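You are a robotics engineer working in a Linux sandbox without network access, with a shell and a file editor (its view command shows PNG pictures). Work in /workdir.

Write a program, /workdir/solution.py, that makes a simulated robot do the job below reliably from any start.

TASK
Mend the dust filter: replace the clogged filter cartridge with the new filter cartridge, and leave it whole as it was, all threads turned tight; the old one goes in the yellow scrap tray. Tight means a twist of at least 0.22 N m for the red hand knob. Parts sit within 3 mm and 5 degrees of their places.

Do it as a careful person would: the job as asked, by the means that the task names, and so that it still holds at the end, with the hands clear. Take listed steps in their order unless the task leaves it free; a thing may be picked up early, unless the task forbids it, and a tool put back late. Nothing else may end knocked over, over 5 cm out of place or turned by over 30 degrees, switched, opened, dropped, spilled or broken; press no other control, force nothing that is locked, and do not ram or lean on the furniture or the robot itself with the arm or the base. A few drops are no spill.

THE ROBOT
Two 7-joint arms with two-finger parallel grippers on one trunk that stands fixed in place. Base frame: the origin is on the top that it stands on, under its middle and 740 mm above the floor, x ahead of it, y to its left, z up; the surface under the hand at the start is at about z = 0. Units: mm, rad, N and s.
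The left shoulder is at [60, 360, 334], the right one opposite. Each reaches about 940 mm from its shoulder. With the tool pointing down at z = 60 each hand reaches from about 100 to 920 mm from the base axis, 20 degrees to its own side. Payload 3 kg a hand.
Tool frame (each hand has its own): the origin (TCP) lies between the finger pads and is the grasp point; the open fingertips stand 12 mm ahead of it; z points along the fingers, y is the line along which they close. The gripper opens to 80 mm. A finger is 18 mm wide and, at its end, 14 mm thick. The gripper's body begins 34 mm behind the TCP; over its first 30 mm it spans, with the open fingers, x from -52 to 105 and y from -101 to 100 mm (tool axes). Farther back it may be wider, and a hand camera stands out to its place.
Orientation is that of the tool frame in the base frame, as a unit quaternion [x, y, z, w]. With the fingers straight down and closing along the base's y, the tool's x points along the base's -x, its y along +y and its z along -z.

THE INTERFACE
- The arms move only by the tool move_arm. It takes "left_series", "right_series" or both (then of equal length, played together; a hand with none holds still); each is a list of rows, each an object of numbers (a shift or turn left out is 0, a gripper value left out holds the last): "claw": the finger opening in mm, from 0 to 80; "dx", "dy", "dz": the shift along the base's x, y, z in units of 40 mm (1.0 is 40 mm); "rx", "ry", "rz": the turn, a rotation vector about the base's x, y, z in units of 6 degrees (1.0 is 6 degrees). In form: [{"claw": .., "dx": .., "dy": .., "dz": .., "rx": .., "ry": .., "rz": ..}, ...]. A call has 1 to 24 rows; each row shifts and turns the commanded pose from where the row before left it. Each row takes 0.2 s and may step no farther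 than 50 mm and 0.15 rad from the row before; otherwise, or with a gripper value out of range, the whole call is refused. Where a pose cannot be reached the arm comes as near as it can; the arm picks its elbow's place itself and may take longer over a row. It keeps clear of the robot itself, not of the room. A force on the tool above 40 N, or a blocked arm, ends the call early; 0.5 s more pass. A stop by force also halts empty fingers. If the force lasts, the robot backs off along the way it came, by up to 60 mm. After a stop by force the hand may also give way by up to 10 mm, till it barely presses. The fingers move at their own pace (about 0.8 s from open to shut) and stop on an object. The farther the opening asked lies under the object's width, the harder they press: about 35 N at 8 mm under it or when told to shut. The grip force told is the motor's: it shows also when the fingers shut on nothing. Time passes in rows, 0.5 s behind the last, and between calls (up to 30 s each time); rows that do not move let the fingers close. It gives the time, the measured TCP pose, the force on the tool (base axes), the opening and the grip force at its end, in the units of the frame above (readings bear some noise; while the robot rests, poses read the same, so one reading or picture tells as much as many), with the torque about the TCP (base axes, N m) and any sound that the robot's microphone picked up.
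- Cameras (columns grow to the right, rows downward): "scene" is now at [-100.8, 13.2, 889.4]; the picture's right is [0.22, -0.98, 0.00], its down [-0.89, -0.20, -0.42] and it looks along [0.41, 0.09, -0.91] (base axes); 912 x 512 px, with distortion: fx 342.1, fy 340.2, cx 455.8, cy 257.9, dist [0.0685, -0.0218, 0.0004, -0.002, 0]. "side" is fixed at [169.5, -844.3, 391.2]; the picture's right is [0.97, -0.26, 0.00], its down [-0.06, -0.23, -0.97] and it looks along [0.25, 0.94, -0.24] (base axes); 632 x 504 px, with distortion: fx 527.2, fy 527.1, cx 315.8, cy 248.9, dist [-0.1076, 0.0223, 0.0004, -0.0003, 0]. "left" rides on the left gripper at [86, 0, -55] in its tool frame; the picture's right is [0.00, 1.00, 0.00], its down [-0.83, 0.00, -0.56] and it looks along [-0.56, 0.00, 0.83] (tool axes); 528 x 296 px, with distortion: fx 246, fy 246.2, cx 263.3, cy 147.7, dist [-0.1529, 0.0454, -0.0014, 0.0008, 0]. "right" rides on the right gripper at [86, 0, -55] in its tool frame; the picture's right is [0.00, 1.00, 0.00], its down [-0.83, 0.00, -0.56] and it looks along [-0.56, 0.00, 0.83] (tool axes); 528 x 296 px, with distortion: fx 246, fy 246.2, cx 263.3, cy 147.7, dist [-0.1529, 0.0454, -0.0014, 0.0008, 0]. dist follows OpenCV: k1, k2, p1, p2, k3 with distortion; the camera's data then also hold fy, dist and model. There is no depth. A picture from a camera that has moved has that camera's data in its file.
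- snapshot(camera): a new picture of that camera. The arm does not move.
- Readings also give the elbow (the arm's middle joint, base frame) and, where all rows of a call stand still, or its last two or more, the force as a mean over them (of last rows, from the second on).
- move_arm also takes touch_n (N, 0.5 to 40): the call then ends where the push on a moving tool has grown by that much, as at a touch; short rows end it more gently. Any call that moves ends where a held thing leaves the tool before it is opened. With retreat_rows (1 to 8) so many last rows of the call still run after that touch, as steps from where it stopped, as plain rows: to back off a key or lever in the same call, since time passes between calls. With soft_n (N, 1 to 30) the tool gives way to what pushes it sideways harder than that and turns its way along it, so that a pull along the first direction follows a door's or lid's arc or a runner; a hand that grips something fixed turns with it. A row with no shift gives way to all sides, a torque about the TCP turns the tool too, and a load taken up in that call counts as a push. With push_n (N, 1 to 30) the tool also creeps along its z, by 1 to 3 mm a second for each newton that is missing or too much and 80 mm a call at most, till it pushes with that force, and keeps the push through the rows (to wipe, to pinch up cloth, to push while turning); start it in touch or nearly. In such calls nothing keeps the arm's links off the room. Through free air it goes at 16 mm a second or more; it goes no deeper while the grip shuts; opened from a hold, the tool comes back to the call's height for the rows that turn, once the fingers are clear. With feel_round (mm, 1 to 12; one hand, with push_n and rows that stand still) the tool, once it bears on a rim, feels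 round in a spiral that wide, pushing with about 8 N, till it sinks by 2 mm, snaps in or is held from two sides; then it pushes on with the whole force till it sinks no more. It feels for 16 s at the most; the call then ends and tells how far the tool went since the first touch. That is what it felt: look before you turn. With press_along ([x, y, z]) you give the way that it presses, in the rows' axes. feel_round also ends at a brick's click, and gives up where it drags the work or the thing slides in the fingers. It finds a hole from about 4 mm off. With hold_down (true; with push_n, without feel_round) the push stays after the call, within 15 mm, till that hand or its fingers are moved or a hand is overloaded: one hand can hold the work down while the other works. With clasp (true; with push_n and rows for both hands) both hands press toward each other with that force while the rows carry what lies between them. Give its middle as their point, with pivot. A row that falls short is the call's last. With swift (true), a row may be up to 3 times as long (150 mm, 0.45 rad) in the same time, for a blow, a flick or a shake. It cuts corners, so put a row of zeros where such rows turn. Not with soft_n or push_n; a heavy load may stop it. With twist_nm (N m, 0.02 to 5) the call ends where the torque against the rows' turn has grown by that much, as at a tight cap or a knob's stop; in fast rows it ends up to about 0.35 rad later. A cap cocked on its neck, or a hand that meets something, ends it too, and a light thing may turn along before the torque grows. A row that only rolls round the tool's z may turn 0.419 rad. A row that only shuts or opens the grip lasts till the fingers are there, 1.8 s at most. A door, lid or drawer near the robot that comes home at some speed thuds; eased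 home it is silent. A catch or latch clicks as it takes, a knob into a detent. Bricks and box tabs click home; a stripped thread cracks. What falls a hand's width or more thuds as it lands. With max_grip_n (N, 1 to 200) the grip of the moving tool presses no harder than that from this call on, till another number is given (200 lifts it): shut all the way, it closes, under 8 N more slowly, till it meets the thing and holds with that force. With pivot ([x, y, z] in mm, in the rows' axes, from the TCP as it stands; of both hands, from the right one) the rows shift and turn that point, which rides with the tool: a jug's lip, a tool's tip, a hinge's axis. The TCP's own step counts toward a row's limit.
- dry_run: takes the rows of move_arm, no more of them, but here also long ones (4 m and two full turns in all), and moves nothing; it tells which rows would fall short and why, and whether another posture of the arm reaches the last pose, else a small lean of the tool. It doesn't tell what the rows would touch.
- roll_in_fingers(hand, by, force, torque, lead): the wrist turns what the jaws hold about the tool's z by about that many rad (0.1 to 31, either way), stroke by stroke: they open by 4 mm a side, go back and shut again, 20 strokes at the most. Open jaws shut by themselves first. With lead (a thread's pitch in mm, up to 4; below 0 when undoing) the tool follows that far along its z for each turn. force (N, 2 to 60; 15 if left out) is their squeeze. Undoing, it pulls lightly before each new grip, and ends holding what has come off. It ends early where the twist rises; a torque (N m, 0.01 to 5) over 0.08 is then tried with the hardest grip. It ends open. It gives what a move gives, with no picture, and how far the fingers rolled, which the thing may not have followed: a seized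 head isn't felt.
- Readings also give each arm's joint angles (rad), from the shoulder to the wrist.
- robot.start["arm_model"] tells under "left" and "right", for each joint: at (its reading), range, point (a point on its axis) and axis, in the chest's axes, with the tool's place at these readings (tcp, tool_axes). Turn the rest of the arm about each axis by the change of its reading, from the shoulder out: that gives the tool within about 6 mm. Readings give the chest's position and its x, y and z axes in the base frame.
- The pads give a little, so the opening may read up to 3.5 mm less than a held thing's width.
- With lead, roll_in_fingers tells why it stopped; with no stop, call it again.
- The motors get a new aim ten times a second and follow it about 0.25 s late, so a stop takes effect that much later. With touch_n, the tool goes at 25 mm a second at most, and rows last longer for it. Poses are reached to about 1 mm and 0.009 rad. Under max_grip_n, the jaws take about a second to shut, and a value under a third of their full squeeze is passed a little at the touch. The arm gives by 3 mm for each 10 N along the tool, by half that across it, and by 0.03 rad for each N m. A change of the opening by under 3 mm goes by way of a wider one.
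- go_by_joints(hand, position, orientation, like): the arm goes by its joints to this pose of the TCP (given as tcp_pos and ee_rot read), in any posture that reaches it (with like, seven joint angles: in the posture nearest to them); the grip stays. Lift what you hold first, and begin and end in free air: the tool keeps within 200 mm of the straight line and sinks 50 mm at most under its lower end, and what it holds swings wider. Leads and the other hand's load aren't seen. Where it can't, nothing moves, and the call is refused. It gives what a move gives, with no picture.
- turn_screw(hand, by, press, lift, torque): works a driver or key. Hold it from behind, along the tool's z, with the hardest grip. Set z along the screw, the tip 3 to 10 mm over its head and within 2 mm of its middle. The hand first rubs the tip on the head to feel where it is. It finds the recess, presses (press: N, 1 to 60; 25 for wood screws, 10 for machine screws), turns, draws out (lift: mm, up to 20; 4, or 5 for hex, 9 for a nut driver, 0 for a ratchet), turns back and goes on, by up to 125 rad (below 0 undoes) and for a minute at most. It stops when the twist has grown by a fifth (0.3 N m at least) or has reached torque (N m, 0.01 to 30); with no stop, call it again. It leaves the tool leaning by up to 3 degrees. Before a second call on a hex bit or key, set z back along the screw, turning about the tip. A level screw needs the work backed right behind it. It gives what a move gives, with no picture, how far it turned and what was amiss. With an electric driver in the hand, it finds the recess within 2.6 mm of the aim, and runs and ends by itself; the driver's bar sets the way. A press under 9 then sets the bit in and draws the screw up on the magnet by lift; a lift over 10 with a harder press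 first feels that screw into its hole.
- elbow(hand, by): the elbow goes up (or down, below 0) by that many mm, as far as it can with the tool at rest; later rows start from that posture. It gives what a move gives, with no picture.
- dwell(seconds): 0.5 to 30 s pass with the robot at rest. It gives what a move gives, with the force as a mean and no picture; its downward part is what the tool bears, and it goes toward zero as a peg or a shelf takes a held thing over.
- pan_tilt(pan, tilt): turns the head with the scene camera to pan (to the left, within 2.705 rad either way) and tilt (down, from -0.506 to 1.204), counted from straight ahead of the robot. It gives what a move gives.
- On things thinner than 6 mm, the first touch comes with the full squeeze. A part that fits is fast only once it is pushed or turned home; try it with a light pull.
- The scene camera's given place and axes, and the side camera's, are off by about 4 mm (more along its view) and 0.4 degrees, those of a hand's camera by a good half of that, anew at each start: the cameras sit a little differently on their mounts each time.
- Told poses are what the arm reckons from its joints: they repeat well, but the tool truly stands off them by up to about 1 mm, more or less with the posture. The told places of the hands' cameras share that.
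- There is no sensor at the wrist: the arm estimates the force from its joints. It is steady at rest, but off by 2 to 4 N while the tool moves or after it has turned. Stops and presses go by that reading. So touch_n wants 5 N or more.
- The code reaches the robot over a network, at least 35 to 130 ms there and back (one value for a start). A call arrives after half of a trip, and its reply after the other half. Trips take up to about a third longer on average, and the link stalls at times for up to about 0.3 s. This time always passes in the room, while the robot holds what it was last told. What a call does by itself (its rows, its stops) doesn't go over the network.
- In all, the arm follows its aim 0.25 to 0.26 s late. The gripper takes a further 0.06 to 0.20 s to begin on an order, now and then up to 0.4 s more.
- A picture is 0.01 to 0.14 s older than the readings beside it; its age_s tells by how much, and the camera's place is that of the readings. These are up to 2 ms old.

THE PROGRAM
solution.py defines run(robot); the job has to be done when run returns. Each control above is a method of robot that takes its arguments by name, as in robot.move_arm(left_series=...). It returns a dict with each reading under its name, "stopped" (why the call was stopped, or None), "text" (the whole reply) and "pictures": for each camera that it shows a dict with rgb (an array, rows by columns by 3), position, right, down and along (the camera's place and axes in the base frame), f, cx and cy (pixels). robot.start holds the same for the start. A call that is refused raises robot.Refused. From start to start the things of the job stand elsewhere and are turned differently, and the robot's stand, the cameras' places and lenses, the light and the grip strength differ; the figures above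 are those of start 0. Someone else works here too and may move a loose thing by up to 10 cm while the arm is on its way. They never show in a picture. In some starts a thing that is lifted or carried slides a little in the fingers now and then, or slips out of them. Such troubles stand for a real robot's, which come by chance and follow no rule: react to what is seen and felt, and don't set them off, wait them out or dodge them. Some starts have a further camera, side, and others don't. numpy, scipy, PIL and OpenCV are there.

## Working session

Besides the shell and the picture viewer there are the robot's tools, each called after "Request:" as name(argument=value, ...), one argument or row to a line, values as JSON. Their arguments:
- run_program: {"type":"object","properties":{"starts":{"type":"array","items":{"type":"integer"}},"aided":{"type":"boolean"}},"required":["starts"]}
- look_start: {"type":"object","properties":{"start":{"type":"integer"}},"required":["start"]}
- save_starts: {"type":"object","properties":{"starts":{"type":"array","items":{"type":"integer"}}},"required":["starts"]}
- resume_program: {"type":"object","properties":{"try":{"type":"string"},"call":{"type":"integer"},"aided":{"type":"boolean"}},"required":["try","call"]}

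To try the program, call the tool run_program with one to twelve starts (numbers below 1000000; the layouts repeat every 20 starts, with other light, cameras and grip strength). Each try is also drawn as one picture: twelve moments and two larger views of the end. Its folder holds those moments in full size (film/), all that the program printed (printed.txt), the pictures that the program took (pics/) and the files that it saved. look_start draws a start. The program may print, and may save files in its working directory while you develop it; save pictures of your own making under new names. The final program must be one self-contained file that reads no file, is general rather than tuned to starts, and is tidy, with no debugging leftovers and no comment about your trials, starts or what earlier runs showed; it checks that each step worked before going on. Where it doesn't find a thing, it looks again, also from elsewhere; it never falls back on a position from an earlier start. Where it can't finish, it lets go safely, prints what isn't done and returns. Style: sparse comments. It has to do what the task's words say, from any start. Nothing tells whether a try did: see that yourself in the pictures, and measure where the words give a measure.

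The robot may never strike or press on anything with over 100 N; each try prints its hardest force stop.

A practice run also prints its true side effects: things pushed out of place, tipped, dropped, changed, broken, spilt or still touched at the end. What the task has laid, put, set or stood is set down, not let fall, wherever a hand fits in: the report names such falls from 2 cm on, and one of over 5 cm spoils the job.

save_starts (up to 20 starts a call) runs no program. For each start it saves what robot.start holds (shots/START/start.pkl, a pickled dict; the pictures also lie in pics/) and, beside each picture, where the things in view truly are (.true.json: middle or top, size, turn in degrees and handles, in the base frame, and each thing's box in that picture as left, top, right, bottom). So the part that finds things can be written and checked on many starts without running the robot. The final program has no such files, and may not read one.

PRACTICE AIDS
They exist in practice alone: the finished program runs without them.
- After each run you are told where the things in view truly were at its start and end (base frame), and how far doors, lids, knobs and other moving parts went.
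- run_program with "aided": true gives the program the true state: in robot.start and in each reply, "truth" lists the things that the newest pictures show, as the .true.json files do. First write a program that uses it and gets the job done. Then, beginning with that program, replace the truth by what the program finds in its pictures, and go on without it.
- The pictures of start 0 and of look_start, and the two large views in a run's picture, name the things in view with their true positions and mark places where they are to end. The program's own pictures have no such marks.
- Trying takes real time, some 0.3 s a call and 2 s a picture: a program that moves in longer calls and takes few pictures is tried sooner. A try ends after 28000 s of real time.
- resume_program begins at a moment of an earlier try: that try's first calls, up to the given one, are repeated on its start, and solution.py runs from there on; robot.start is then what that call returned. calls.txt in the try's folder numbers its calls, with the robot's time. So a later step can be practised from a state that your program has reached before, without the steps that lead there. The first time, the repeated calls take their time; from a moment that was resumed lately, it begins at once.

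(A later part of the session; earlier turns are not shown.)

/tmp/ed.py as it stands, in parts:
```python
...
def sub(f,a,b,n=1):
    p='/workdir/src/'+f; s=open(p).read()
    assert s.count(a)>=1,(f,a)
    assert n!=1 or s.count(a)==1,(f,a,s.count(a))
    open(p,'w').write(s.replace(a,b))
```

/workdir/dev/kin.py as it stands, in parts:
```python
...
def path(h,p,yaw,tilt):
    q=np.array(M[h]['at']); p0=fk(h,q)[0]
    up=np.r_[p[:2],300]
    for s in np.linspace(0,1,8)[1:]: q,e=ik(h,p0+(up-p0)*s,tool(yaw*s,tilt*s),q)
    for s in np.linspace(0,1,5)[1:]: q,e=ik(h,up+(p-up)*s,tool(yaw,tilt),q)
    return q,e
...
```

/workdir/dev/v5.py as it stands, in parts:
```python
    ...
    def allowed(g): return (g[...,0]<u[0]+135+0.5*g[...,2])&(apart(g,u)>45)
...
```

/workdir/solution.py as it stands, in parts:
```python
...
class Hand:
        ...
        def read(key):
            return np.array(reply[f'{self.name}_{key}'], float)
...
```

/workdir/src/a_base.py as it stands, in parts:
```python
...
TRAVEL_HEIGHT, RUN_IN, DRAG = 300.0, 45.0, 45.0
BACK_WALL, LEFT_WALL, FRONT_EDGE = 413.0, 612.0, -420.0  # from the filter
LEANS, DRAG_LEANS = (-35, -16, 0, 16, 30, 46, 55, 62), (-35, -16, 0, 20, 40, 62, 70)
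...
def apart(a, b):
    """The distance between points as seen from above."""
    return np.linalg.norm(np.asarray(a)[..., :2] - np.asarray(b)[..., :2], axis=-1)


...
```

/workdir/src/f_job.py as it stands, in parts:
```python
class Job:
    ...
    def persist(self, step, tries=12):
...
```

```bash
cd /workdir && sed -n 1,380p src/f_job.py
```

```text
class Job:
    OUTLOOKS = ((330, 200, 34), (330, 380, 34), (400, 280, 10), (260, 170, 45), (470, 390, 10))  # x, y, lean

    def __init__(self, robot):
        self.robot = robot
        self.hands = (Hand(robot, 'right'), Hand(robot, 'left'))
        self.bench = Bench(self.hands)
        self.knob, self.bowl, self.old, self.new = self.bench.parts
        self.turner, self.stroke_yaw, self.knob_error = None, 0.0, 0.0
        self.in_doubt, self.first_views = [], []

    def steps(self):
        return [('find the filter', self.find_filter),
                ('find the tray and the new cartridge', self.find_the_rest),
                ('gauge the seated knob', self.gauge_knob),
                ('take the knob off', self.take_knob_off),
                ('take the bowl off', self.take_bowl_off),
                ('put the clogged cartridge in the tray', self.scrap_old),
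                ('stand the knob and the bowl ready', lambda: self.tidy(self.knob, self.bowl)),
                ('fit the new cartridge', lambda: self.fit(self.new)),
                ('put the bowl back', lambda: self.fit(self.bowl)),
                ('screw the knob on and tighten it', self.put_knob_on),
                ('clear the hands', lambda: self.take_turn(None))]

    # Trying again

    def persist(self, step, tries=12):
        for attempt in range(tries):
            try:
                if attempt:
                    self.back_off()
                    while self.in_doubt:
                        self.search(self.in_doubt[-1])
                        self.in_doubt.pop()
                step()
                self.in_doubt = []
                return
            except (Retry, self.robot.Refused) as trouble:
                print(f'Trying again: {trouble}.')
                note('RETRY', trouble, self.hands[0].time, self.hands[1].time)  # DBG
        raise Failure('it went wrong too often')

    def back_off(self):
        """Stand what is still held on the table, let go and raise the hands."""
        for hand in self.hands:
            hand.aim_here()
            if hand.load:
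                hand.play([{}] * 3)
            if hand.load and not hand.lost_load():
                self.put_down(hand, self.parking(hand, hand.pose[4], hand.pose[3]))
            if hand.pose[2] < TRAVEL_HEIGHT - 5 or hand.gap < 75:
                hand.grip(min(hand.gap + 22, 80), max_grip_n=200)
                hand.go(at_height(hand.aim, max(hand.aim[2], TRAVEL_HEIGHT)), step=20)

    def give_up(self):
        for _ in range(3):
            try:
                self.back_off()
                self.take_turn(None)
                return
            except (Retry, Failure, self.robot.Refused):
                for hand in self.hands:
                    hand.aim_here()
                    if hand.load and not hand.lost_load():
                        hand.move(at_height(hand.aim, 15), touch_n=7)
                        hand.grip(80)

    # Moving about

    def travel(self, hand, goal):
        """Bring the empty hand to the goal, by way of the travel height unless it is close by."""
        bench, change = self.bench, np.abs(goal - hand.pose)
        level = max(goal[2], hand.aim[2])
        line = np.linspace(at_height(hand.aim, level), at_height(goal, level), 8)
        close = change[:2].max() < 45 and change[3] < 100 and change[4] < 2
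        if bench.unit is None or close and bench.rate(hand, line, bench.obstacles(hand), least_room=8).min() > 0:
            if level > hand.aim[2]:
                hand.go(line[0])
        else:
            if hand.pose[2] < TRAVEL_HEIGHT - 5:
                hand.go(at_height(hand.aim, TRAVEL_HEIGHT))
            ways = islice(bench.swings(hand, at_height(goal, max(goal[2], TRAVEL_HEIGHT))), 4)
            if not any(all(hand.swing(*stop) for stop in way) for way in ways):
                hand.barred.append(goal)
                raise Retry(f'there is no clear way for the {hand.name} hand')
        hand.go(at_height(goal, hand.aim[2]), goal, step=35, claw=80)

    def take_turn(self, hand):
        for other in self.hands:
            if other is not hand and np.abs(other.pose - other.rest).max() > 15:
                self.travel(other, other.rest)

    # Looking

    def look_round(self, x, y, lean):
        views = []
        for hand in sorted(self.hands, key=lambda hand: hand.pose[1] * hand.arm.side):
            self.travel(hand, np.array([x, y * hand.arm.side, 400, 0, lean]))
            DBG['tag'] = 'survey'  # DBG
            views.append(hand.look())
            if self.bench.leaflet_width == LEAFLET_WIDTH:
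                views[-1].hide(self.bench.leaflet_edges())
        return views

    def sight(self, thing, views, allowed):
        """The likeliest of the thing's allowed places, on the table or on the rod."""
        unit = self.bench.unit
        twin = {self.old: self.new, self.new: self.old}.get(thing)

        def on_table(points):
            fine = allowed(points) & (apart(points, unit) > 45) & (points[..., 0] > unit[0] + FRONT_EDGE)
            fine &= self.bench.before_leaflet(points) > 0.6 * thing.radius
            if twin and twin.place is not None:
                fine &= apart(points, twin.place.centre) > 45
            return fine

        groups = [seeds_by_colour(thing, views, stance, on_table) for stance in thing.stances]
        if isinstance(thing, Part) and allowed(unit) and not (twin and twin.mounted):
            groups.append([thing.upright(unit + (thing.seat + lift) * UP, spin)
                           for lift in (0, 8, 16) for spin in thing.spins])
        return best_of(best_fit(thing, seeds, views) for seeds in groups)

    def search(self, thing):
        """Look over the table for the thing, and have a close look at whatever is like it."""
        wrong = []
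        for outlook in self.OUTLOOKS:
            views = self.look_round(*outlook)
            for _ in range(3):
                place, fit = self.sight(thing, views, lambda p: np.all([apart(p, w) > 30 for w in wrong], 0))
                note('  sighted', thing.name, describe(thing, place, fit))  # DBG
                if fit < 0.12:
                    break
                thing.place = place
                if fit > 0.3 if thing is self.bench.tray else self.inspect(thing):
                    return
                wrong.append(place.centre)
        raise Failure(f'the {thing.name} is not to be seen')

    def inspect(self, part):
        """Look at the part from three sides to learn how it lies. False if it isn't there."""
        rough = part.place
        choices = [(hand, *self.bench.lookouts(hand, rough.centre, part.height / 2 + away, (0, 25, 50)))
                   for away in (80, 150) for hand in self.hands]
        hand, poses, _ = max(choices, key=lambda choice: min(choice[2], 90) + 0.1 * len(choice[1]))
        if not len(poses):
            return False
        self.take_turn(hand)
        views = []
        for pose in poses:
            try:
                self.travel(hand, pose)
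            except Retry:
                if len(views) < 2:
                    raise
                break
            DBG['tag'] = 'inspect ' + part.name  # DBG
            views.append(hand.look())
        place, fit = best_of([best_fit(part, seeds_near(part, rough), views),
                              self.sight(part, views, lambda points: apart(points, rough.centre) < 80)])
        note('  stance', part.name, describe(part, place, fit))  # DBG
        askew, better = best_of(refine(part, place, views, SHIFT + HEIGHT + TILT + SPIN, reach) for reach in (5, 12))
        note('  askew', part.name, describe(part, askew, better))  # DBG
        sunk = max(-3 - part.outline(askew)[:, 2].min(), 0)
        if better > fit + 0.06 + 0.03 * sunk:
            place, fit = askew, better
        if part in (self.old, self.new) and place.axes[2, 2] < 0:
            place = Place(place.centre, place.axes * (1, -1, -1))
        part.place = place
        part.mounted = apart(place.centre, self.bench.unit) < 35 and place.centre[2] > 60
        return fit > 0.28

    def locate(self, part, view):
        """Bring the part's place up to date from a close view."""
        place, fit = best_fit(part, seeds_near(part, part.place), [view])
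        note('  locate', part.name, describe(part, place, fit))  # DBG
        doubtful = fit < 0.7 and not part.mounted
        if fit < 0.25 or doubtful and self.sight(part, [view], lambda p: apart(p, place.centre) < 120)[1] > fit + 0.1:
            raise Retry(f'the {part.name} is not as it was left')
        part.place = pinpoint(part, place, view)
        note('  pinpoint', part.name, describe(part, part.place, fit))  # DBG

    def find_filter(self):
        """Find the filter by its knob, and true up both hands' cameras on that."""
        knob, bench = self.knob, self.bench
        for outlook in self.OUTLOOKS:
            views = self.look_round(*outlook)
            stance = (knob.seat + knob.height / 2, 0, 0)
            place, fit = best_fit(knob, seeds_by_colour(knob, views, stance, lambda points: True), views)
            note('  knob', describe(knob, place, fit))  # DBG
            if fit > 0.2:
                break
        else:
            raise Failure('the filter is not to be seen')
        self.set_unit(place.centre)
        self.find_leaflet(views)
        self.choose_turner()
        hands, sightings = sorted(self.hands, key=lambda hand: hand is self.turner), []
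        for hand in hands:
            self.take_turn(hand)
            hand.camera_error = np.zeros(6)
            sightings.append([])
            for i, pose in enumerate(bench.lookouts(hand, knob.along(knob.height), 35, (0, 25))[0]):
                self.travel(hand, raised(pose, 0 if i else 35))
                DBG['tag'] = 'calib'  # DBG
                view = hand.look()
                seen, fit = best_fit(knob, seeds_near(knob, place), [view])
                note('  calib', describe(knob, seen, fit))  # DBG
                if fit > 0.45:
                    sightings[-1].append((view, view.pixels(pinpoint(knob, seen, view).centre + knob.height / 2 * UP)))
        if len(sightings[-1]) < 3:
            raise Retry('the knob is not where it seemed to be')
        top, errors = calibrate(place.centre + knob.height / 2 * UP, sightings)
        for hand, error in zip(hands, errors):
            hand.camera_error = error
        self.set_unit(top)
        note('  unit', describe(self.bowl, self.bowl.place, 1), np.round(errors, 1).tolist(), self.turner.name, self.stroke_yaw)  # DBG
        self.first_views = views

    def set_unit(self, point):
        self.bench.unit = point * (1, 1, 0)
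        for part in (self.knob, self.bowl, self.old):
            part.place, part.mounted = part.upright(self.bench.unit + part.seat * UP), True

    def find_leaflet(self, views):
        """Find the leaflet's foot; if it doesn't show, keep out of all that lies behind the hoses."""
        leaflet, unit = self.bench.leaflet, self.bench.unit
        seeds = [leaflet.upright(unit + (x, y, 0), spin)
                 for x in range(140, 240, 12) for y in range(-160, 161, 20) for spin in (-5, 0, 5)]
        place, fit = best_fit(leaflet, seeds, views)
        leaflet.place = leaflet.upright(unit + (140, 0, 0))
        if fit > 0.14:
            leaflet.place, self.bench.leaflet_width = place, LEAFLET_WIDTH
        note('  leaflet', np.round(place.centre - unit), round(leaflet.spin), round(fit, 2))  # DBG

    def find_the_rest(self):
        for thing in (self.bench.tray, self.new):
            thing.place, fit = self.sight(thing, self.first_views, lambda points: True)
            note('  first', thing.name, describe(thing, thing.place, fit))  # DBG
            if fit < 0.25 or thing.fallen:
                self.search(thing)

    # Choosing grasps

    def plan(self, part, foot, hands, end_yaw=None):
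        """The best hand, grasp and end pose to stand the upright part with its foot there, or None."""
        bench, best = self.bench, (0, None)
        lobes = (part.spin, 36) if part is self.knob else ()
        for hand in hands:
            starts = hand.arm.poses_round(part.along(part.grip), [part.lean], *lobes)
            ends = hand.arm.poses_round(foot + part.grip * UP, [part.lean])
            if end_yaw is not None:
                ends[:, 3] = end_yaw
            first = bench.rate(hand, starts, bench.obstacles(hand, part, part.mounted), part.opening)
            second = bench.rate(hand, ends, bench.obstacles(hand, part, apart(foot, bench.unit) < 12), part.opening)
            both = np.minimum.outer(first, second)
            score = 2 * both + np.add.outer(first, second) - np.abs(np.subtract.outer(starts[:, 3], ends[:, 3])) / 900
            score = np.where(both > 0, np.maximum(score, 0.01), -1)
            i, j = np.unravel_index(score.argmax(), score.shape)
            if score[i, j] > best[0]:
                best = score[i, j], (hand, starts[i], ends[j])
        note('  plan', part.name, round(best[0], 2), best[1] and (best[1][0].name, np.round(best[1][1]).tolist(), np.round(best[1][2]).tolist()))  # DBG
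        return best[1]

    def loose_grasp(self, part):
        """The grasp that takes the part however it lies, and rights it best; or None."""
        grasps = []
        leans = [part.lean] if part.mounted and part in (self.old, self.new) else LEANS
        for hold, hand in product(part.holds, self.hands):
            axis = hold.way * part.place.axes[:, 2]
            slant, point = slant_of(axis), part.along(hold.level)
            sideways = 9 < slant < 165
            point[2] = max(point[2], 17) + 4 * (sideways and part is not self.knob)
            line, period = (bearing(axis), 180) if sideways else (part.spin, 36 if part is self.knob else 18)
            poses = hand.arm.poses_round(point, leans, line, 18)
            poses[:, :3] += hold.side * heading(poses[:, 3] + 90)
            toward = heading(poses[:, 3]) @ axis > 0 if sideways else poses[:, 4] > 10
            upright = poses[:, 4] + (slant > 9) * np.where(toward, -slant, slant)
            ends = np.clip(upright + hold.rest, hold.leans[0], hold.leans[1] + 17 * (slant > 135))
            tilt, askew = np.abs(upright + hold.rest - ends), np.abs(wrap(poses[:, 3] - line, period))
            fits = (np.abs(upright) <= hold.widest) & (tilt < 16) & (askew < (1 if part is self.bowl else 20))
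            if part is self.knob:
                fits[:], ends = True, np.where(askew < 20, ends, np.clip(poses[:, 4], *hold.leans))
            if not fits.any():
                continue
            score = np.full(len(poses), -1.0)
            obstacles = self.bench.obstacles(hand, part, part.mounted)
            score[fits] = np.min([self.bench.rate(hand, drawn_back(poses[fits], back), obstacles, part.opening, -2)
                                  for back in {0, RUN_IN * bool(hold.side)}], 0)
            worth = np.minimum(score, 0.9) - np.maximum(np.abs(upright + hold.rest - ends) - 8, 0) / 25 - askew / 60
            worth += 0.1 * (hand is self.turner) - np.abs(ends - part.lean) / 200 - hold.rest / 90
            i = np.where(score > 0, worth, -np.inf).argmax()
            if score[i] > 0:
                grasps.append(Grasp(hand, poses[i], hold, ends[i], worth[i]))
        return max(grasps, key=lambda grasp: grasp.worth, default=None)

    def prospect(self, part, place):
        """The grasp that the part would offer at that place, or None."""
        kept, part.place = part.place, place
        grasp = self.loose_grasp(part)
        part.place = kept
        return grasp

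    def room_needed(self):
        """Spheres round the hands as they will stand to change the cartridge."""
        needed, bench = [], self.bench
        place, self.bowl.place = self.bowl.place, None
        for part, foot in ((self.old, bench.tray.along(TRAY_FLOOR)), (self.new, bench.unit + self.new.seat * UP)):
            plan = self.plan(part, foot, self.hands)
            if plan:
                needed += list(plan[0].arm.spheres(plan[0].arm.solve(np.array(plan[1:]))[0], 80))
        self.bowl.place = place
        return needed

    def parking(self, hand, lean, yaw, by_rim=False):
        """A pose near that yaw that sets the load on a free spot, from which it can be fitted later."""
        part = hand.load

        def usable(pose):
            if by_rim:
                then = self.prospect(part, carried(hand.held_at, pose))
                if then is None or then.hold.side:
                    return False
            return self.bench.route(hand, hand.aim, pose) is not None

        keep_clear = self.room_needed() if part is self.bowl and not self.new.mounted else []
        taker = self.turner if part in (self.knob, self.bowl) else hand
        obstacles = self.bench.obstacles(hand, part)
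        height = max(-(part.outline(hand.held_at) @ tool_axes([0, 0, 0, 0, lean])[2]).min(), hand.lowest(lean) + 1)
        best = (0, None)
        for rank, spot in enumerate(self.bench.free_spots(part, taker, hand.pose, keep_clear)[:40]):
            poses = hand.arm.poses_round(spot + height * UP, [lean], step=30 if by_rim else 10)
            score = self.bench.rate(hand, poses, obstacles, part.opening)
            free = self.bench.clearance(hand.load_spheres(poses), obstacles, table=False) > 8
            score = np.where(free & (score > 0), score + 0.2 - np.abs(poses[:, 3] - yaw) / 2000, -1)
            better = [i for i in np.argsort(-score)[:8] if score[i] > best[0]]
            best = next(((score[i], poses[i]) for i in better if usable(poses[i])), best)
            if best[0] > 1.0 - 0.015 * rank - 0.6 * by_rim > 0:
                break
        if best[1] is None:
            raise Retry(f'there is no room to set the {part.name} down')
        note('  parking', part.name, round(best[0], 2), np.round(best[1]).tolist())  # DBG
        return best[1]

    # Picking and placing

    def approach(self, part, choose):
        """Stand a hand over the part and look; returns the choice (hand, grasp, ...) for where it then is."""
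        self.in_doubt = [part]
        for _ in range(4):
            choice = choose()
            if choice is None:
                raise Retry(f'no hand gets at the {part.name}')
            hand, pose, *rest = choice
            self.take_turn(hand)
            lookout = drawn_back(raised(pose, 30 if part is self.knob else 50), 25)
            self.travel(hand, lookout)
            before = part.place
            DBG['tag'] = 'approach ' + part.name  # DBG
            self.locate(part, hand.look())
            turn = bearing((part.place.axes @ before.axes.T)[:, 0])
            if apart(part.place.centre, before.centre) < 12 and not (part.fallen and abs(turn) > 15):
                pose[:3] += part.place.centre - before.centre
                if part.fallen or part is self.knob:
                    pose[3] += wrap(turn, 36)
                return hand, pose, *rest
        raise Retry(f'the {part.name} keeps moving')

    def reach(self, part, hand, pose, by_rim=False):
        stops = [drawn_back(pose, RUN_IN), pose] if by_rim else [pose]
        hand.go(at_height(stops[0], hand.aim[2]), claw=part.opening)
        if all(hand.feel(stop, 10) for stop in stops):
            hand.settle(pose)
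        elif not part.fallen or np.linalg.norm((hand.pose - pose)[:3]) > 9:
            hand.barred.append(pose)
            raise Retry(f'the fingers met something on the way to the {part.name}')

    def close_on(self, part, hand, by_rim=False):
        hand.grip(0, max_grip_n=200)
        part.fitted = False
        if abs(hand.gap - (0 if by_rim else part.width)) > (22 if part.fallen else 5):
```

```bash
cd /workdir && sed -n 381,720p src/f_job.py; cat src/dbg.py; cat dev/inj3.py
```

```text
            if part.fallen:
                hand.barred.append(hand.pose)
            raise Retry(f'the fingers missed the {part.name}')

    def grasp(self, part, hand, pose, by_rim=False):
        self.reach(part, hand, pose, by_rim)
        self.close_on(part, hand, by_rim)
        hand.take(part)

    def carry(self, hand, end):
        """Lift the load and bring it over the end pose."""
        way = self.bench.route(hand, hand.aim, end)
        if way is None:
            hand.barred.append(end)
            raise Retry(f'there is no clear way for the {hand.load.name}')
        hand.go(way[0], step=18)
        hand.load.mounted = False
        inject(self, hand, way)  # DBG
        hand.go(*way[1:], step=30)

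    def release(self, hand, floor):
        part = hand.load
        part.place = seen = hand.from_tool(hand.held_at)
        lying = slant_of(np.abs(seen.axes[:, 2])) > 35 or part is self.knob and seen.axes[2, 2] < 0
        if not lying:
            part.place = part.upright(np.r_[seen.centre[:2], floor], bearing(seen.axes[:, 0]))
        hand.grip(part.opening)
        way = [drawn_back(hand.aim, RUN_IN)] if lying else []
        hand.go(*way, raised(way[0] if lying else hand.aim, 45), step=20)

    def put_down(self, hand, end, floor=0.0):
        part = hand.load
        self.carry(hand, end)
        if hand.aim[2] > end[2] + 46:
            hand.go(raised(end, 45), step=20)
        hand.feel(at_height(end, max(end[2] - 20, hand.lowest(end[4]))), 8, 23)
        note('  down', part.name, round(hand.pose[2] - end[2], 1))  # DBG
        if hand.pose[2] > end[2] + 22:
            raise Retry(f'something is under the {part.name}')
        self.release(hand, floor)

    def set_aside(self, part):
        """Stand the part on a free spot of the table."""
        fallen, self.in_doubt = part.fallen, [part]
        if self.loose_grasp(part) is None:
            for hand in self.hands:
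                hand.barred.clear()
            if not part.mounted and (fallen or part is self.knob):
                self.drag(part)
            raise Retry(f'no hand could take the {part.name} where it was')
        hand, pose, hold, lean, _ = self.approach(part, lambda: self.loose_grasp(part))
        note('  loose', part.name, round(_, 2), hand.name, np.round(pose).tolist(), hold.level, round(lean))  # DBG
        self.grasp(part, hand, pose, bool(hold.side))
        self.put_down(hand, self.parking(hand, lean, pose[3], bool(hold.side)))
        if fallen and (not self.inspect(part) or part.fallen):
            raise Retry(f'the {part.name} does not stand upright yet')

    def tidy(self, *parts):
        """Put dropped parts where they can be taken later."""
        for part in parts:
            if part.fallen or self.near_unit(part):
                self.set_aside(part)

    def near_unit(self, part):
        return apart(part.place.centre, self.bench.unit) < 105

    def promise(self, part, shift):
        """How good it is to shift the part so: by how soon, going on that way, it could be taken."""
        centre, axes = part.place
        moved = part.spheres() + np.multiply.outer(np.arange(0, 5.5, 0.5), np.r_[shift, 0])[:, None]
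        room = self.bench.clearance(moved, self.bench.obstacles(self.turner, part), table=False)
        free = np.logical_and.accumulate(room > min(room[0], 0) - 3)
        for count in (1, 2, 3, 5):
            if free[2 * count] and self.prospect(part, Place(centre + count * shift, axes)):
                return 3 - 0.4 * count + min(room[2 * count], 60) / 200
        return min(room[2], 100) / 200 if free[2] else -np.inf

    def plan_drag(self, part):
        """The hand, its pose on top of the part, its stroke and the part's shift; or None."""
        centre, axes = part.place
        top = np.r_[centre[:2], part.outline(part.place)[:, 2].max() + 9]
        line = bearing(axes[:, 2])
        rolls = heading(line + 90) * (part is not self.knob and abs(axes[2, 2]) < 0.5)
        best = (-np.inf, None)
        for stroke in DRAG * heading(line + np.arange(0, 360, 30)):
            lag = rolls * (rolls @ stroke) / 2
            worth = self.promise(part, stroke - lag)
            for hand in self.hands if worth + 0.3 > best[0] else ():
                poses = drawn_back(hand.arm.poses_round(top - lag / 2, DRAG_LEANS, step=18), 3)
                obstacles = self.bench.obstacles(hand, part)
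                stops = (standing_off(poses), 80), (poses, 0), (poses + np.r_[stroke, 0, 0], 0)
                score = np.min([self.bench.rate(hand, stop, obstacles, gap, least_room=0, wrist_turn=3)
                                for stop, gap in stops], 0) / (1 + np.abs(poses[:, 4]) / 40)
                if score.max() > 0 and worth + min(score.max(), 0.3) > best[0]:
                    best = worth + min(score.max(), 0.3), (hand, poses[score.argmax()], stroke, stroke - lag)
        note('  drag', part.name, round(best[0], 2), best[1] and (best[1][0].name, np.round(best[1][1]), np.round(best[1][2])))  # DBG
        return best[1]

    def drag(self, part):
        """Press on the part with shut fingers, and slide or roll it toward where it can be taken."""
        plan = self.plan_drag(part)
        if plan is None:
            raise Failure(f'no hand gets at the {part.name}')
        hand, pose, stroke, shift = plan
        self.take_turn(hand)
        self.travel(hand, standing_off(pose))
        hand.grip(0, max_grip_n=200)
        hand.go(raised(pose, 22), step=20)
        if not hand.feel(at_height(pose, max(pose[2] - 12, hand.lowest(pose[4]))), 7, 22):
            hand.move(hand.aim + np.r_[stroke, 0, 0], step=6, push_n=7, press_along=[0, 0, -1])
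            hand.aim_here()
            part.place = Place(part.place.centre + shift, part.place.axes)
        hand.go(raised(hand.aim, 22), standing_off(hand.aim), step=20)

    def fetch(self, part, foot, hands, end_yaw=None):
        """Take the part up so that it can be stood with its foot there; returns the hand and the end pose."""
        def plan():
            return self.plan(part, foot, hands, end_yaw)

        if part.fallen or not (part.mounted or plan()):
            self.set_aside(part)
        if not plan():
            loose = [p for p in self.bench.parts if not (p is part or p.mounted or self.bench.in_tray(p.place.centre))]
            self.set_aside(min(loose, key=lambda p: apart(p.place.centre, self.bench.unit), default=part))
        hand, pose, end = self.approach(part, plan)
        self.grasp(part, hand, pose)
        return hand, end

    def see_load(self, hand):
        """Where in the tool's axes the camera finds the load's centre, or None."""
        part = hand.load
        DBG['tag'] = 'held ' + part.name  # DBG
        place, fit = refine(part.mark if part is self.bowl else part, hand.from_tool(hand.held_at),
                            [hand.look()], SHIFT + HEIGHT, 2.0)
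        note('  load', part.name, describe(part, place, fit), np.round(hand.to_tool(place).centre - hand.held_at.centre, 1))  # DBG
        return hand.to_tool(place).centre if fit > 0.25 else None

    def has_slid(self, hand, first):
        now = self.see_load(hand)
        if first is None or now is None:
            return True
        ray = unit_vector(first + (hand.load.grip - hand.load.height / 2) * UP @ hand.axes - Hand.CAMERA)
        return abs((now - first) @ ray) > 5 or np.linalg.norm(np.cross(now - first, ray)) > 2

    def thread_on(self, part, rest, end_yaw=None):
        """Fetch the part and lower it over the rod till its foot rests at that height; returns the hand."""
        hands = self.hands if part is self.new else [self.turner]
        hand, end = self.fetch(part, self.bench.unit + rest * UP, hands, end_yaw)
        first = self.see_load(hand)
        self.carry(hand, end)
        if self.has_slid(hand, first):
            raise Retry(f'the {part.name} slid in the fingers')
        hand.settle(at_height(end, hand.aim[2]))
        aim = at_height(hand.aim, end[2] - (5 if part is self.knob else 15))
        aim = spoil(self, part, aim)  # DBG
        hand.feel(aim, 10, end[2] + 2 - aim[2])
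        note('  seat', part.name, round(hand.pose[2] - end[2], 1))  # DBG
        if hand.pose[2] > end[2] + 3 and not self.has_slid(hand, first):
            hand.play([{}] * 2, push_n=10, feel_round=5, press_along=[0, 0, -1])
            hand.aim_here()
            hand.feel(at_height(hand.aim, end[2] - 5), 10, 7)
            note('  felt round', part.name, np.round(hand.pose - end, 1))  # DBG
        if hand.pose[2] > end[2] + 3:
            raise Retry(f'the {part.name} did not go home')
        return hand

    def take_bowl_off(self):
        if self.bowl.mounted:
            self.set_aside(self.bowl)

    def scrap_old(self):
        old, bench = self.old, self.bench
        if bench.in_tray(old.place.centre, -20) and self.loose_grasp(old) is None:
            return
        hand, end = self.fetch(old, bench.tray.along(TRAY_FLOOR), self.hands)
        self.in_doubt.append(bench.tray)
        self.put_down(hand, end, TRAY_FLOOR)
        DBG['tag'] = 'released ' + old.name  # DBG
        view = hand.look()
        self.locate(old, view)
        bench.tray.place, fit = refine(bench.tray, bench.tray.place, [view], SHIFT + SPIN)
        note('  tray', describe(bench.tray, bench.tray.place, fit))  # DBG
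        if fit < 0.3 or not bench.in_tray(old.place.centre, -25):
            raise Retry('the clogged cartridge is not in the tray')

    def fit(self, part):
        hand = self.thread_on(part, part.seat)
        self.release(hand, part.seat)
        part.place, part.mounted = part.upright(self.bench.unit + part.seat * UP), True
        DBG['tag'] = 'released ' + part.name  # DBG
        seen, fit = refine(part.mark or part, part.place, [hand.look()], SHIFT, 2.0)
        note('  seated', part.name, describe(part, seen, fit))  # DBG
        if fit < 0.25 or apart(seen.centre, part.place.centre) > 4.5:
            raise Retry(f'the {part.name} does not sit as it should')
        part.fitted = True

    # The knob

    def choose_turner(self):
        """The hand, and its yaw, with the widest room for a half turn over the knob."""
        best = 0
        for hand in self.hands:
            poses = hand.arm.poses_round(self.knob.along(self.knob.grip), [0])
            good = poses[self.bench.rate(hand, poses, self.bench.obstacles(hand, None, True)) > 0.3, 3]
            if len(good) and np.ptp(good) > max(best + 30, 215):
                best, self.turner, self.stroke_yaw = np.ptp(good), hand, (good.min() + good.max()) / 2 - 90
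        if self.turner is None:
            raise Failure('no hand can turn the knob')

    def see_knob(self):
        """Measure the knob on the rod; returns how far it is above its seat."""
        knob = self.knob
        seeds = [knob.upright(self.bench.unit + (knob.seat + lift) * UP, spin)
                 for lift in range(0, 13, 3) for spin in knob.spins]
        DBG['tag'] = 'stroke knob'  # DBG
        place, fit = best_fit(knob, seeds, [self.turner.look()], HEIGHT + SPIN)
        note('  knob', describe(knob, place, fit))  # DBG
        if fit < 0.2:
            raise Retry('the knob is not on the rod')
        knob.place = Place(place.centre - self.knob_error * UP, place.axes)
        return knob.along(0)[2] - knob.seat

    def knob_grip(self, yaw, askew=0):
        """The pose near this yaw that takes the knob on the rod by two lobes, or that much askew."""
        return np.r_[self.knob.along(self.knob.grip), yaw + wrap(self.knob.spin + askew - yaw, 36), 0]

    def reach_knob(self, yaw):
        """Bring the open fingers down round the knob on the rod."""
        self.in_doubt = [self.knob]
        self.take_turn(self.turner)
        self.travel(self.turner, np.r_[self.bench.unit + 207 * UP, yaw, 0])
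        self.see_knob()
        self.reach(self.knob, self.turner, self.knob_grip(yaw))

    def gauge_knob(self):
        """Learn how far off the seated knob's height seems, from where it will be tightened."""
        self.reach_knob(self.stroke_yaw + 180)
        self.knob_error += self.see_knob()
        note('  gauge', round(self.knob_error, 1))  # DBG

    def take_knob_off(self):
        knob, hand = self.knob, self.turner
        if not knob.mounted:
            return
        if knob.fallen:
            return self.set_aside(knob)
        self.reach_knob(self.stroke_yaw)
        self.close_on(knob, hand)
        for _ in range(24):
            top, before = hand.aim + (0, 0, PITCH / 2, 180, 0), hand.pose[2]
            if not hand.move(top, raised(top, 4)) or hand.gap < 10:
                raise Retry('the knob was lost while undoing it')
            if hand.pose[2] > before + 3:
                knob.place = knob.upright(hand.pose[:3] - knob.grip * UP, hand.pose[3])
                hand.take(knob)
                return self.put_down(hand, self.parking(hand, 0, hand.pose[3] - 90))
            back = top - (0, 0, 0, 180, 0)
            if not hand.play(hand.rows(top) + [{'claw': float(knob.opening)}] + hand.rows(back) + [{'claw': 0.0}]):
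                raise Retry('the fingers caught on the knob')
        raise Failure('the knob does not come off')

    def put_knob_on(self):
        knob, hand, yaw = self.knob, self.turner, self.stroke_yaw + 180
        if not knob.mounted and self.near_unit(knob) and self.loose_grasp(knob) is None:
            self.take_bowl_off()
        if not self.bowl.fitted:
            self.take_knob_off()
            self.tidy(knob)
            self.fit(self.bowl)
        if knob.mounted and not knob.fallen:
            self.reach_knob(yaw)
        else:
            self.thread_on(knob, THREAD_TOP, yaw)
            knob.place, knob.mounted = knob.upright(self.bench.unit + THREAD_TOP * UP), True
            hand.grip(knob.opening)
        heights = [self.see_knob()]
        for stroke in range(30):
            spin = self.turn_knob_down(yaw)
            heights.append(self.see_knob())
            seated, stuck = heights[-1] < SEATED, abs(wrap(knob.spin - spin, 72)) > 12
            note('  stroke', stroke + 1, round(heights[-1], 1), 'lag', round(wrap(knob.spin - spin, 72)))  # DBG
            if seated and stuck and self.tighten(yaw):
                return
            if not seated and stroke >= 5 and heights[-7] - heights[-1] < PITCH:
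                break
        self.bowl.fitted = False
        raise Retry('the knob did not run down its thread')

    def turn_knob_down(self, yaw):
        """Half a turn in a grip that slips at the seat; returns the spin that the knob has if it followed."""
        knob, hand = self.knob, self.turner
        pose = self.knob_grip(yaw)
        hand.go(pose)
        hand.grip(0, max_grip_n=12)
        before = hand.pose[3]
        hand.move(pose - (0, 0, 1.4, 180, 0), touch_n=18)
        spin = knob.spin + hand.pose[3] - before
        hand.grip(knob.opening)
        hand.go(raised(pose, -PITCH / 2))
        return spin

    def tighten(self, yaw):
        """Turn the seated knob on in the firmest grip. True if it then bore well over the twist asked for."""
        knob, hand = self.knob, self.turner
        pose = self.knob_grip(yaw - 10, 18)
        hand.go(pose + (0, 0, 0, 8, 0), pose)
        idle = hand.twist
        hand.grip(0, max_grip_n=200)
        for _ in range(12):
            if not hand.move(hand.aim - (0, 0, 0, 2, 0), still=2) or hand.twist - idle > 2.2 * TIGHT:
                break
        held = hand.twist
        hand.grip(knob.opening)
        twist = held - max(hand.twist, idle)
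        note('  tighten', held, idle, hand.twist)  # DBG
        hand.go(self.knob_grip(yaw))
        if self.see_knob() > SEATED or twist < 1.6 * TIGHT:
            return False
        print(f'The knob is tight: it bore {twist:.2f} N m.')
        return True


def run(robot):
    job = Job(robot)
    steps = job.steps()
    for index, (name, step) in enumerate(steps):
        note('STEP', name, max(hand.time for hand in job.hands))  # DBG
        try:
            job.persist(step)
        except Failure as trouble:
            job.give_up()
            print(f'Stopped: {trouble}. Not done: ' + '; '.join(name for name, _ in steps[index:]) + '.')
            return
        except Exception:  # DBG
            print(traceback.format_exc()); return  # DBG
    print('The filter is mended.')
    print(max(hand.time for hand in job.hands))  # DBG
DBG = {'n': 0, 'truth': {}, 'last': {}, 'log': open('log.txt', 'w', buffering=1)}  # DBG
NAMES = {'knob': 'red hand knob', 'bowl': 'filter bowl', 'clogged cartridge': 'clogged filter cartridge', 'new cartridge': 'new filter cartridge', 'tray': 'yellow scrap tray'}
def note(*what):  # DBG
    print(*what, file=DBG['log'])
def describe(thing, place, fit):
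    if place is None: return 'none'
    s = '%s slant %d spin %d fit %.2f' % (np.round(place.centre, 1).tolist(), slant_of(place.axes[:, 2]), bearing(place.axes[:, 0]), fit)
    t = DBG['last'].get(NAMES[thing.name]) or DBG['truth'].get(NAMES[thing.name])
    if t:
        c = np.array(t['centre'], float); c[2] = np.mean(t['foot_top_z'])
        if thing.name == 'knob' and t['tilt'] < 8: c += heading(t['yaw'] + 180.)
        s += ' ERR %s tilt %d dspin %d' % (np.round(place.centre - c, 1).tolist(), t['tilt'], wrap(bearing(place.axes[:, 0]) - t['yaw'], 72))
    return s
def log(hand, reply, options):  # DBG
    extra = [l for l in reply['text'].split('\n') if not l.startswith(('left_', 'right_', 'left j', 'right j', 'chest', 'head', 'time', 'stopped', 'stops so far'))]  # DBG
    note('   ', hand.name[0], reply['time'], np.round(hand.pose, 1).tolist(), 'e', np.round(hand.pose - hand.aim, 1).tolist(), 'F', hand.force.tolist(), 'T', hand.twist, 'g', hand.gap, 'q', np.round(hand.joints, 1).tolist(), options or '', (reply['stopped'] or '')[:90], extra or '')  # DBG
def snapshot(robot, name, hand=None):  # DBG
    reply = robot.snapshot(camera=name)  # DBG
    picture = reply['pictures'][name]  # DBG
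    DBG['n'] += 1  # DBG
    truth = reply.get('truth') or []  # DBG
    DBG['last'] = {t['name']: t for t in truth}  # DBG
    DBG['truth'].update(DBG['last'])  # DBG
    state = None if hand is None else (hand.pose, hand.axes, hand.gap, hand.camera_error)  # DBG
    pickle.dump(dict(picture, state=state, truth=truth, tag=DBG.get('tag'), cam=name), open('s%03d.pkl' % DBG['n'], 'wb'))  # DBG
    note('    pic', DBG['n'], name, DBG.get('tag'))  # DBG
    return picture  # DBG
def inject(job, hand, way): pass
def spoil(job, part, aim): return aim
DBG['dropped'] = set()
WHO = {635: 'bowl', 445: 'new cartridge', 568: 'knob', 481: 'knob', 570: 'bowl', 469: 'new cartridge', 566: 'bowl', 547: 'new cartridge', 531: 'bowl', 561: 'knob', 576: 'knob', 493: 'bowl', 514: 'new cartridge', 552: 'knob', 533: 'bowl', 500: 'new cartridge'}
def inject(job, hand, way):
    part, b = hand.load, job.bench
    if DBG['dropped'] or part.name != WHO.get(round(job.robot.start['right_tcp_pos'][0]), 'bowl'): return
    DBG['dropped'].add(part.name)
    u = b.unit
    y = max(b.leaflet.place.centre[1] - 370, u[1] - 540)
    lean = 0 if part is job.knob else hand.aim[4] - 90
    hand.go(at_height(hand.aim, 380))
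    goal = np.array([u[0] + 270, y, 380, 80 if lean else 0, lean], float)
    hand.swing(goal, hand.arm.solve(goal)[0][0])
    goal[3] = 90 if lean else 0
    hand.move(goal, at_height(goal, (hand.lowest(lean) + 6) if lean else 50), step=25)
    centre = hand.from_tool(hand.held_at).centre
    hand.grip(80); hand.go(at_height(hand.aim, 300))
    z = max(part.radius - 3, 34)
    push = np.array([centre[0] - part.radius - 50, centre[1], z, -165, 62])
    job.travel(hand, raised(push, 100)); hand.grip(0); hand.move(push)
    hand.move(np.r_[u[0] + 440 - 2 * part.radius, push[1:]], touch_n=8)
    note('INJECT push', part.name, np.round(hand.pose), u)
    hand.aim_here(); hand.move(hand.aim - (30, 0, 0, 0, 0))
    raise Retry(f'the {part.name} slipped out of the fingers (injected)')
```

```bash
cd /workdir && cp -r src dev/src_0355 && cat > /tmp/e6.py <<'EOF'
import sys; sys.path.insert(0,'dev')
from ed import sub
sub('a_base.py', "BACK_WALL, LEFT_WALL, FRONT_EDGE = 413.0, 612.0, -420.0  # from the filter", "BACK_WALL, LEFT_WALL, FRONT_EDGE, RIGHT_EDGE = 413.0, 612.0, -420.0, -615.0  # from the filter")
sub('f_job.py', """            fine = allowed(points) & (apart(points, unit) > 45) & (points[..., 0] > unit[0] + FRONT_EDGE)
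""", """            fine = allowed(points) & (apart(points, unit) > 45)
            fine &= np.all((points - unit)[..., :2] > (FRONT_EDGE, RIGHT_EDGE), -1)
""")
sub('f_job.py', "def persist(self, step, tries=12):", "def persist(self, step, tries=16):")
EOF
python3 /tmp/e6.py && python3 dev/build.py dev solution.py dev/inj3.py && python3 -c "import ast;ast.parse(open('solution.py').read())" && cat dev/p10.py | head -50; cat dev/lg.sh; cat dev/slips.py
```

```text
"""parts against the walls"""
import sys; sys.path.insert(0,'/workdir/dev')
from tp import *
rng=np.random.default_rng(int(sys.argv[1])); N=int(sys.argv[2])
for n in range(N):
    s=int(rng.integers(20)); job=make(s); b=job.bench; u=b.unit; b.leaflet_width=LEAFLET_WIDTH
    name=rng.choice(sys.argv[3].split(',')); part=getattr(job,name)
    for p in (job.knob,job.bowl,job.old): p.mounted=False; p.place=None
    if part is not job.new: job.new.place=job.new.upright(u+40*UP); job.new.mounted=True
    back=rng.uniform()<0.7
    if name=='knob': z,sl,ro=part.stances[rng.choice([0,1,1,2,3,3])]; ax=turned(rng.uniform(0,360),sl,ro)
    else: z,sl,ro=part.stances[1]; ax=turned(90*back+180*rng.choice([0,1]),sl,ro)
    pts=part.outline(Place(np.zeros(3),ax))
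    while True:
        c=u+([413-pts[:,0].max(),rng.uniform(-570,540),z] if back else [rng.uniform(-150,350),612-pts[:,1].max(),z])
        if b.before_leaflet(c)>part.radius+20: break
    part.place=Place(c,ax); t=time.time(); k=0; res='stuck'; leans=[]
    while k<8:
        if job.loose_grasp(part): res='ok'; break
        pl=job.plan_drag(part)
        if pl is None: res='NO DRAG'; break
        part.place=Place(part.place.centre+pl[3],ax); k+=1; leans.append((pl[0].name[0],int(pl[1][3]),int(pl[1][4])))
    print(s,name,'rel',np.round(c-u).astype(int)[:2],'abs',np.round(c).astype(int)[:2],'slant',sl,'dir',round(bearing(ax[:,2])),'leaf',round(b.leaflet.place.centre[1]-u[1]),res,k,leans[:3],flush=True)
#!/bin/bash
# brief log: lg.sh rundir
grep -v "^    [rl] [0-9]\|^    pic" $1/log.txt | cut -c1-${2:-170}
import sys,glob,re
for r in sorted(sum((glob.glob('/workdir/runs/'+p) for p in sys.argv[1:]),[])):
    try: L=open(r+'/log.txt').read().split('\n')
    except: continue
    for i,l in enumerate(L):
        if l.startswith('RETRY') and ('slipped' in l or 'slid' in l or 'lost' in l):
            j=i-1
            while not re.match(r'    [rl] \d',L[j]): j-=1
            g=j
            while 'max_grip_n' not in L[g]: g-=1
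            P=lambda s:(float(s.split()[1]),[round(float(x)) for x in s[s.index('[')+1:s.index(']')].split(',')])
            (t0,p0),(t1,p1)=P(L[g]),P(L[j])
            st=[x for x in L[i:i+80] if x.startswith('  stance')][:1]
            print(r[-11:],l[10:24],'dt %.1f'%(t1-t0),p0[:3],'->',p1[:3],st and re.sub(r'spin.*fit','fit',st[0][st[0].index('['):])[:75])
```

Request:
run_program(
  starts=[1,11,15,17,12,4],
  aided=true,
)

```text
start 1: the program ran to its end; ended at 1027 s after 611 calls; force stops 0; side effects: none; picture: runs/031_start1/film.png
truly, at the start (base frame, mm): new filter cartridge middle [278.0, -199.0, 38.0], turned 142.0 degrees; filter bowl middle [327.0, -88.0, 94.0], turned -90.0 degrees; red hand knob middle [327.0, -89.0, 160.0], turned -90.0 degrees; clogged filter cartridge middle [327.0, -88.0, 78.0], turned -90.0 degrees; tray top [180.0, 151.0, 4.0], turned -62.0 degrees; leaflet middle [600.0, -138.0, 133.0], turned -94.0 degrees
truly, at the end (base frame, mm): new filter cartridge middle [327.0, -88.0, 78.0], turned -160.0 degrees; filter bowl middle [327.0, -88.0, 94.0], turned -8.0 degrees; red hand knob middle [326.0, -89.0, 160.0], turned -150.0 degrees; clogged filter cartridge middle [180.0, 152.0, 42.0], turned -99.0 degrees; tray top [180.0, 153.0, 4.0], turned -62.0 degrees
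Trying again: the knob slipped out of the fingers.
Trying again: the knob does not stand upright yet.
Trying again: the knob does not stand upright yet.
Trying again: the new cartridge slipped out of the fingers (injected).
Trying again: no hand could take the new cartridge where it was.
Trying again: no hand could take the new cartridge where it was.
Trying again: no hand could take the new cartridge where it was.
Trying again: the knob did not go home.
The knob is tight: it bore 0.48 N m.
The filter is mended.
1027.3

start 11: the program ran to its end; ended at 687 s after 408 calls; force stops 0; side effects: none; picture: runs/031_start11/film.png
truly, at the start (base frame, mm): new filter cartridge middle [256.0, -353.0, 38.0], turned -157.0 degrees; filter bowl middle [327.0, -38.0, 94.0], turned -90.0 degrees; red hand knob middle [327.0, -39.0, 160.0], turned -90.0 degrees; clogged filter cartridge middle [327.0, -38.0, 78.0], turned -90.0 degrees; tray top [362.0, 262.0, 4.0], turned -121.0 degrees; leaflet middle [600.0, 9.0, 133.0], turned -91.0 degrees; yellow scrap tray middle [362.0, 262.0, 18.0], turned -121.0 degrees
truly, at the end (base frame, mm): new filter cartridge middle [327.0, -38.0, 78.0], turned -154.0 degrees; filter bowl middle [327.0, -38.0, 94.0], turned 34.0 degrees; red hand knob middle [326.0, -39.0, 160.0], turned -135.0 degrees; clogged filter cartridge middle [362.0, 262.0, 42.0], turned -51.0 degrees; tray top [362.0, 263.0, 4.0], turned -121.0 degrees; yellow scrap tray middle [362.0, 263.0, 18.0], turned -121.0 degrees
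Trying again: the right hand did not get through.
Trying again: the clogged cartridge is not as it was left.
Trying again: the bowl does not stand upright yet.
Trying again: the new cartridge slipped out of the fingers.
The knob is tight: it bore 0.63 N m.
The filter is mended.
686.9

start 15: the program ran to its end; ended at 243 s after 121 calls; force stops 0; side effects: none; picture: runs/031_start15/film.png
truly, at the start (base frame, mm): new filter cartridge middle [322.0, -315.0, 38.0], turned 29.0 degrees; filter bowl middle [327.0, 12.0, 94.0], turned -90.0 degrees; red hand knob middle [327.0, 11.0, 160.0], turned -90.0 degrees; clogged filter cartridge middle [327.0, 12.0, 78.0], turned -90.0 degrees; tray top [379.0, 308.0, 4.0], turned -59.0 degrees; leaflet middle [605.0, 40.0, 133.0], turned -86.0 degrees
truly, at the end (base frame, mm): new filter cartridge middle [322.0, -315.0, 38.0], turned 29.0 degrees; filter bowl middle [168.0, 72.0, 54.0], turned -32.0 degrees; red hand knob middle [3.0, 121.0, 12.0], turned -162.0 degrees; clogged filter cartridge middle [380.0, 312.0, 42.0], turned -86.0 degrees; tray top [379.0, 308.0, 4.0], turned -59.0 degrees; yellow scrap tray middle [379.0, 308.0, 18.0], turned -59.0 degrees
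Trying again: the knob slipped out of the fingers.
Stopped: no hand gets at the knob. Not done: stand the knob and the bowl ready; fit the new cartridge; put the bowl back; screw the knob on and tighten it; clear the hands.

start 17: the program ran to its end; ended at 595 s after 353 calls; force stops 0; side effects: none; picture: runs/031_start17/film.png
truly, at the start (base frame, mm): new filter cartridge middle [168.0, -252.0, 38.0], turned -56.0 degrees; filter bowl middle [327.0, 12.0, 94.0], turned -90.0 degrees; red hand knob middle [327.0, 11.0, 160.0], turned -90.0 degrees; clogged filter cartridge middle [327.0, 12.0, 78.0], turned -90.0 degrees; tray top [299.0, 294.0, 4.0], turned -96.0 degrees; leaflet middle [587.0, 3.0, 133.0], turned -96.0 degrees; yellow scrap tray middle [299.0, 294.0, 18.0], turned -96.0 degrees
truly, at the end (base frame, mm): new filter cartridge middle [327.0, 12.0, 78.0], turned -57.0 degrees; filter bowl middle [328.0, 12.0, 94.0], turned -33.0 degrees; red hand knob middle [326.0, 11.0, 160.0], turned -128.0 degrees; clogged filter cartridge middle [301.0, 292.0, 42.0], turned -93.0 degrees; tray top [299.0, 294.0, 4.0], turned -96.0 degrees; yellow scrap tray middle [299.0, 294.0, 18.0], turned -96.0 degrees
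Trying again: the knob slipped out of the fingers (injected).
Trying again: no hand could take the knob where it was.
The knob is tight: it bore 0.49 N m.
The filter is mended.
594.8

start 12: the program ran to its end; ended at 492 s after 289 calls; force stops 0; side effects: none; picture: runs/031_start12/film.png
truly, at the start (base frame, mm): new filter cartridge middle [43.0, -160.0, 38.0], turned 171.0 degrees; filter bowl middle [327.0, -88.0, 94.0], turned -90.0 degrees; red hand knob middle [327.0, -89.0, 160.0], turned -90.0 degrees; clogged filter cartridge middle [327.0, -88.0, 78.0], turned -90.0 degrees; tray top [246.0, 157.0, 4.0], turned -60.0 degrees; leaflet middle [583.0, -216.0, 133.0], turned -94.0 degrees
truly, at the end (base frame, mm): new filter cartridge middle [327.0, -88.0, 78.0], turned 172.0 degrees; filter bowl middle [327.0, -89.0, 94.0], turned 15.0 degrees; red hand knob middle [326.0, -89.0, 160.0], turned -138.0 degrees; clogged filter cartridge middle [247.0, 158.0, 42.0], turned -91.0 degrees; tray top [246.0, 157.0, 4.0], turned -60.0 degrees; leaflet middle [583.0, -216.0, 133.0], turned -94.0 degrees
Trying again: the knob slipped out of the fingers (injected).
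The knob is tight: it bore 0.46 N m.
The filter is mended.
491.9

start 4: the program ran to its end; ended at 511 s after 280 calls; force stops 0; side effects: none; picture: runs/031_start4/film.png
truly, at the start (base frame, mm): new filter cartridge middle [247.0, -203.0, 38.0], turned 90.0 degrees; filter bowl middle [277.0, 12.0, 94.0], turned -90.0 degrees; red hand knob middle [277.0, 11.0, 160.0], turned -90.0 degrees; clogged filter cartridge middle [277.0, 12.0, 78.0], turned -90.0 degrees; tray top [127.0, 155.0, 4.0], turned -95.0 degrees; leaflet middle [550.0, 111.0, 133.0], turned -93.0 degrees
truly, at the end (base frame, mm): new filter cartridge middle [276.0, 12.0, 78.0], turned 90.0 degrees; filter bowl middle [276.0, 12.0, 94.0], turned 76.0 degrees; red hand knob middle [276.0, 12.0, 160.0], turned -162.0 degrees; clogged filter cartridge middle [131.0, 155.0, 42.0], turned -103.0 degrees; tray top [127.0, 155.0, 4.0], turned -95.0 degrees
Trying again: the right hand did not get through.
The knob is tight: it bore 0.43 N m.
The filter is mended.
510.7
```

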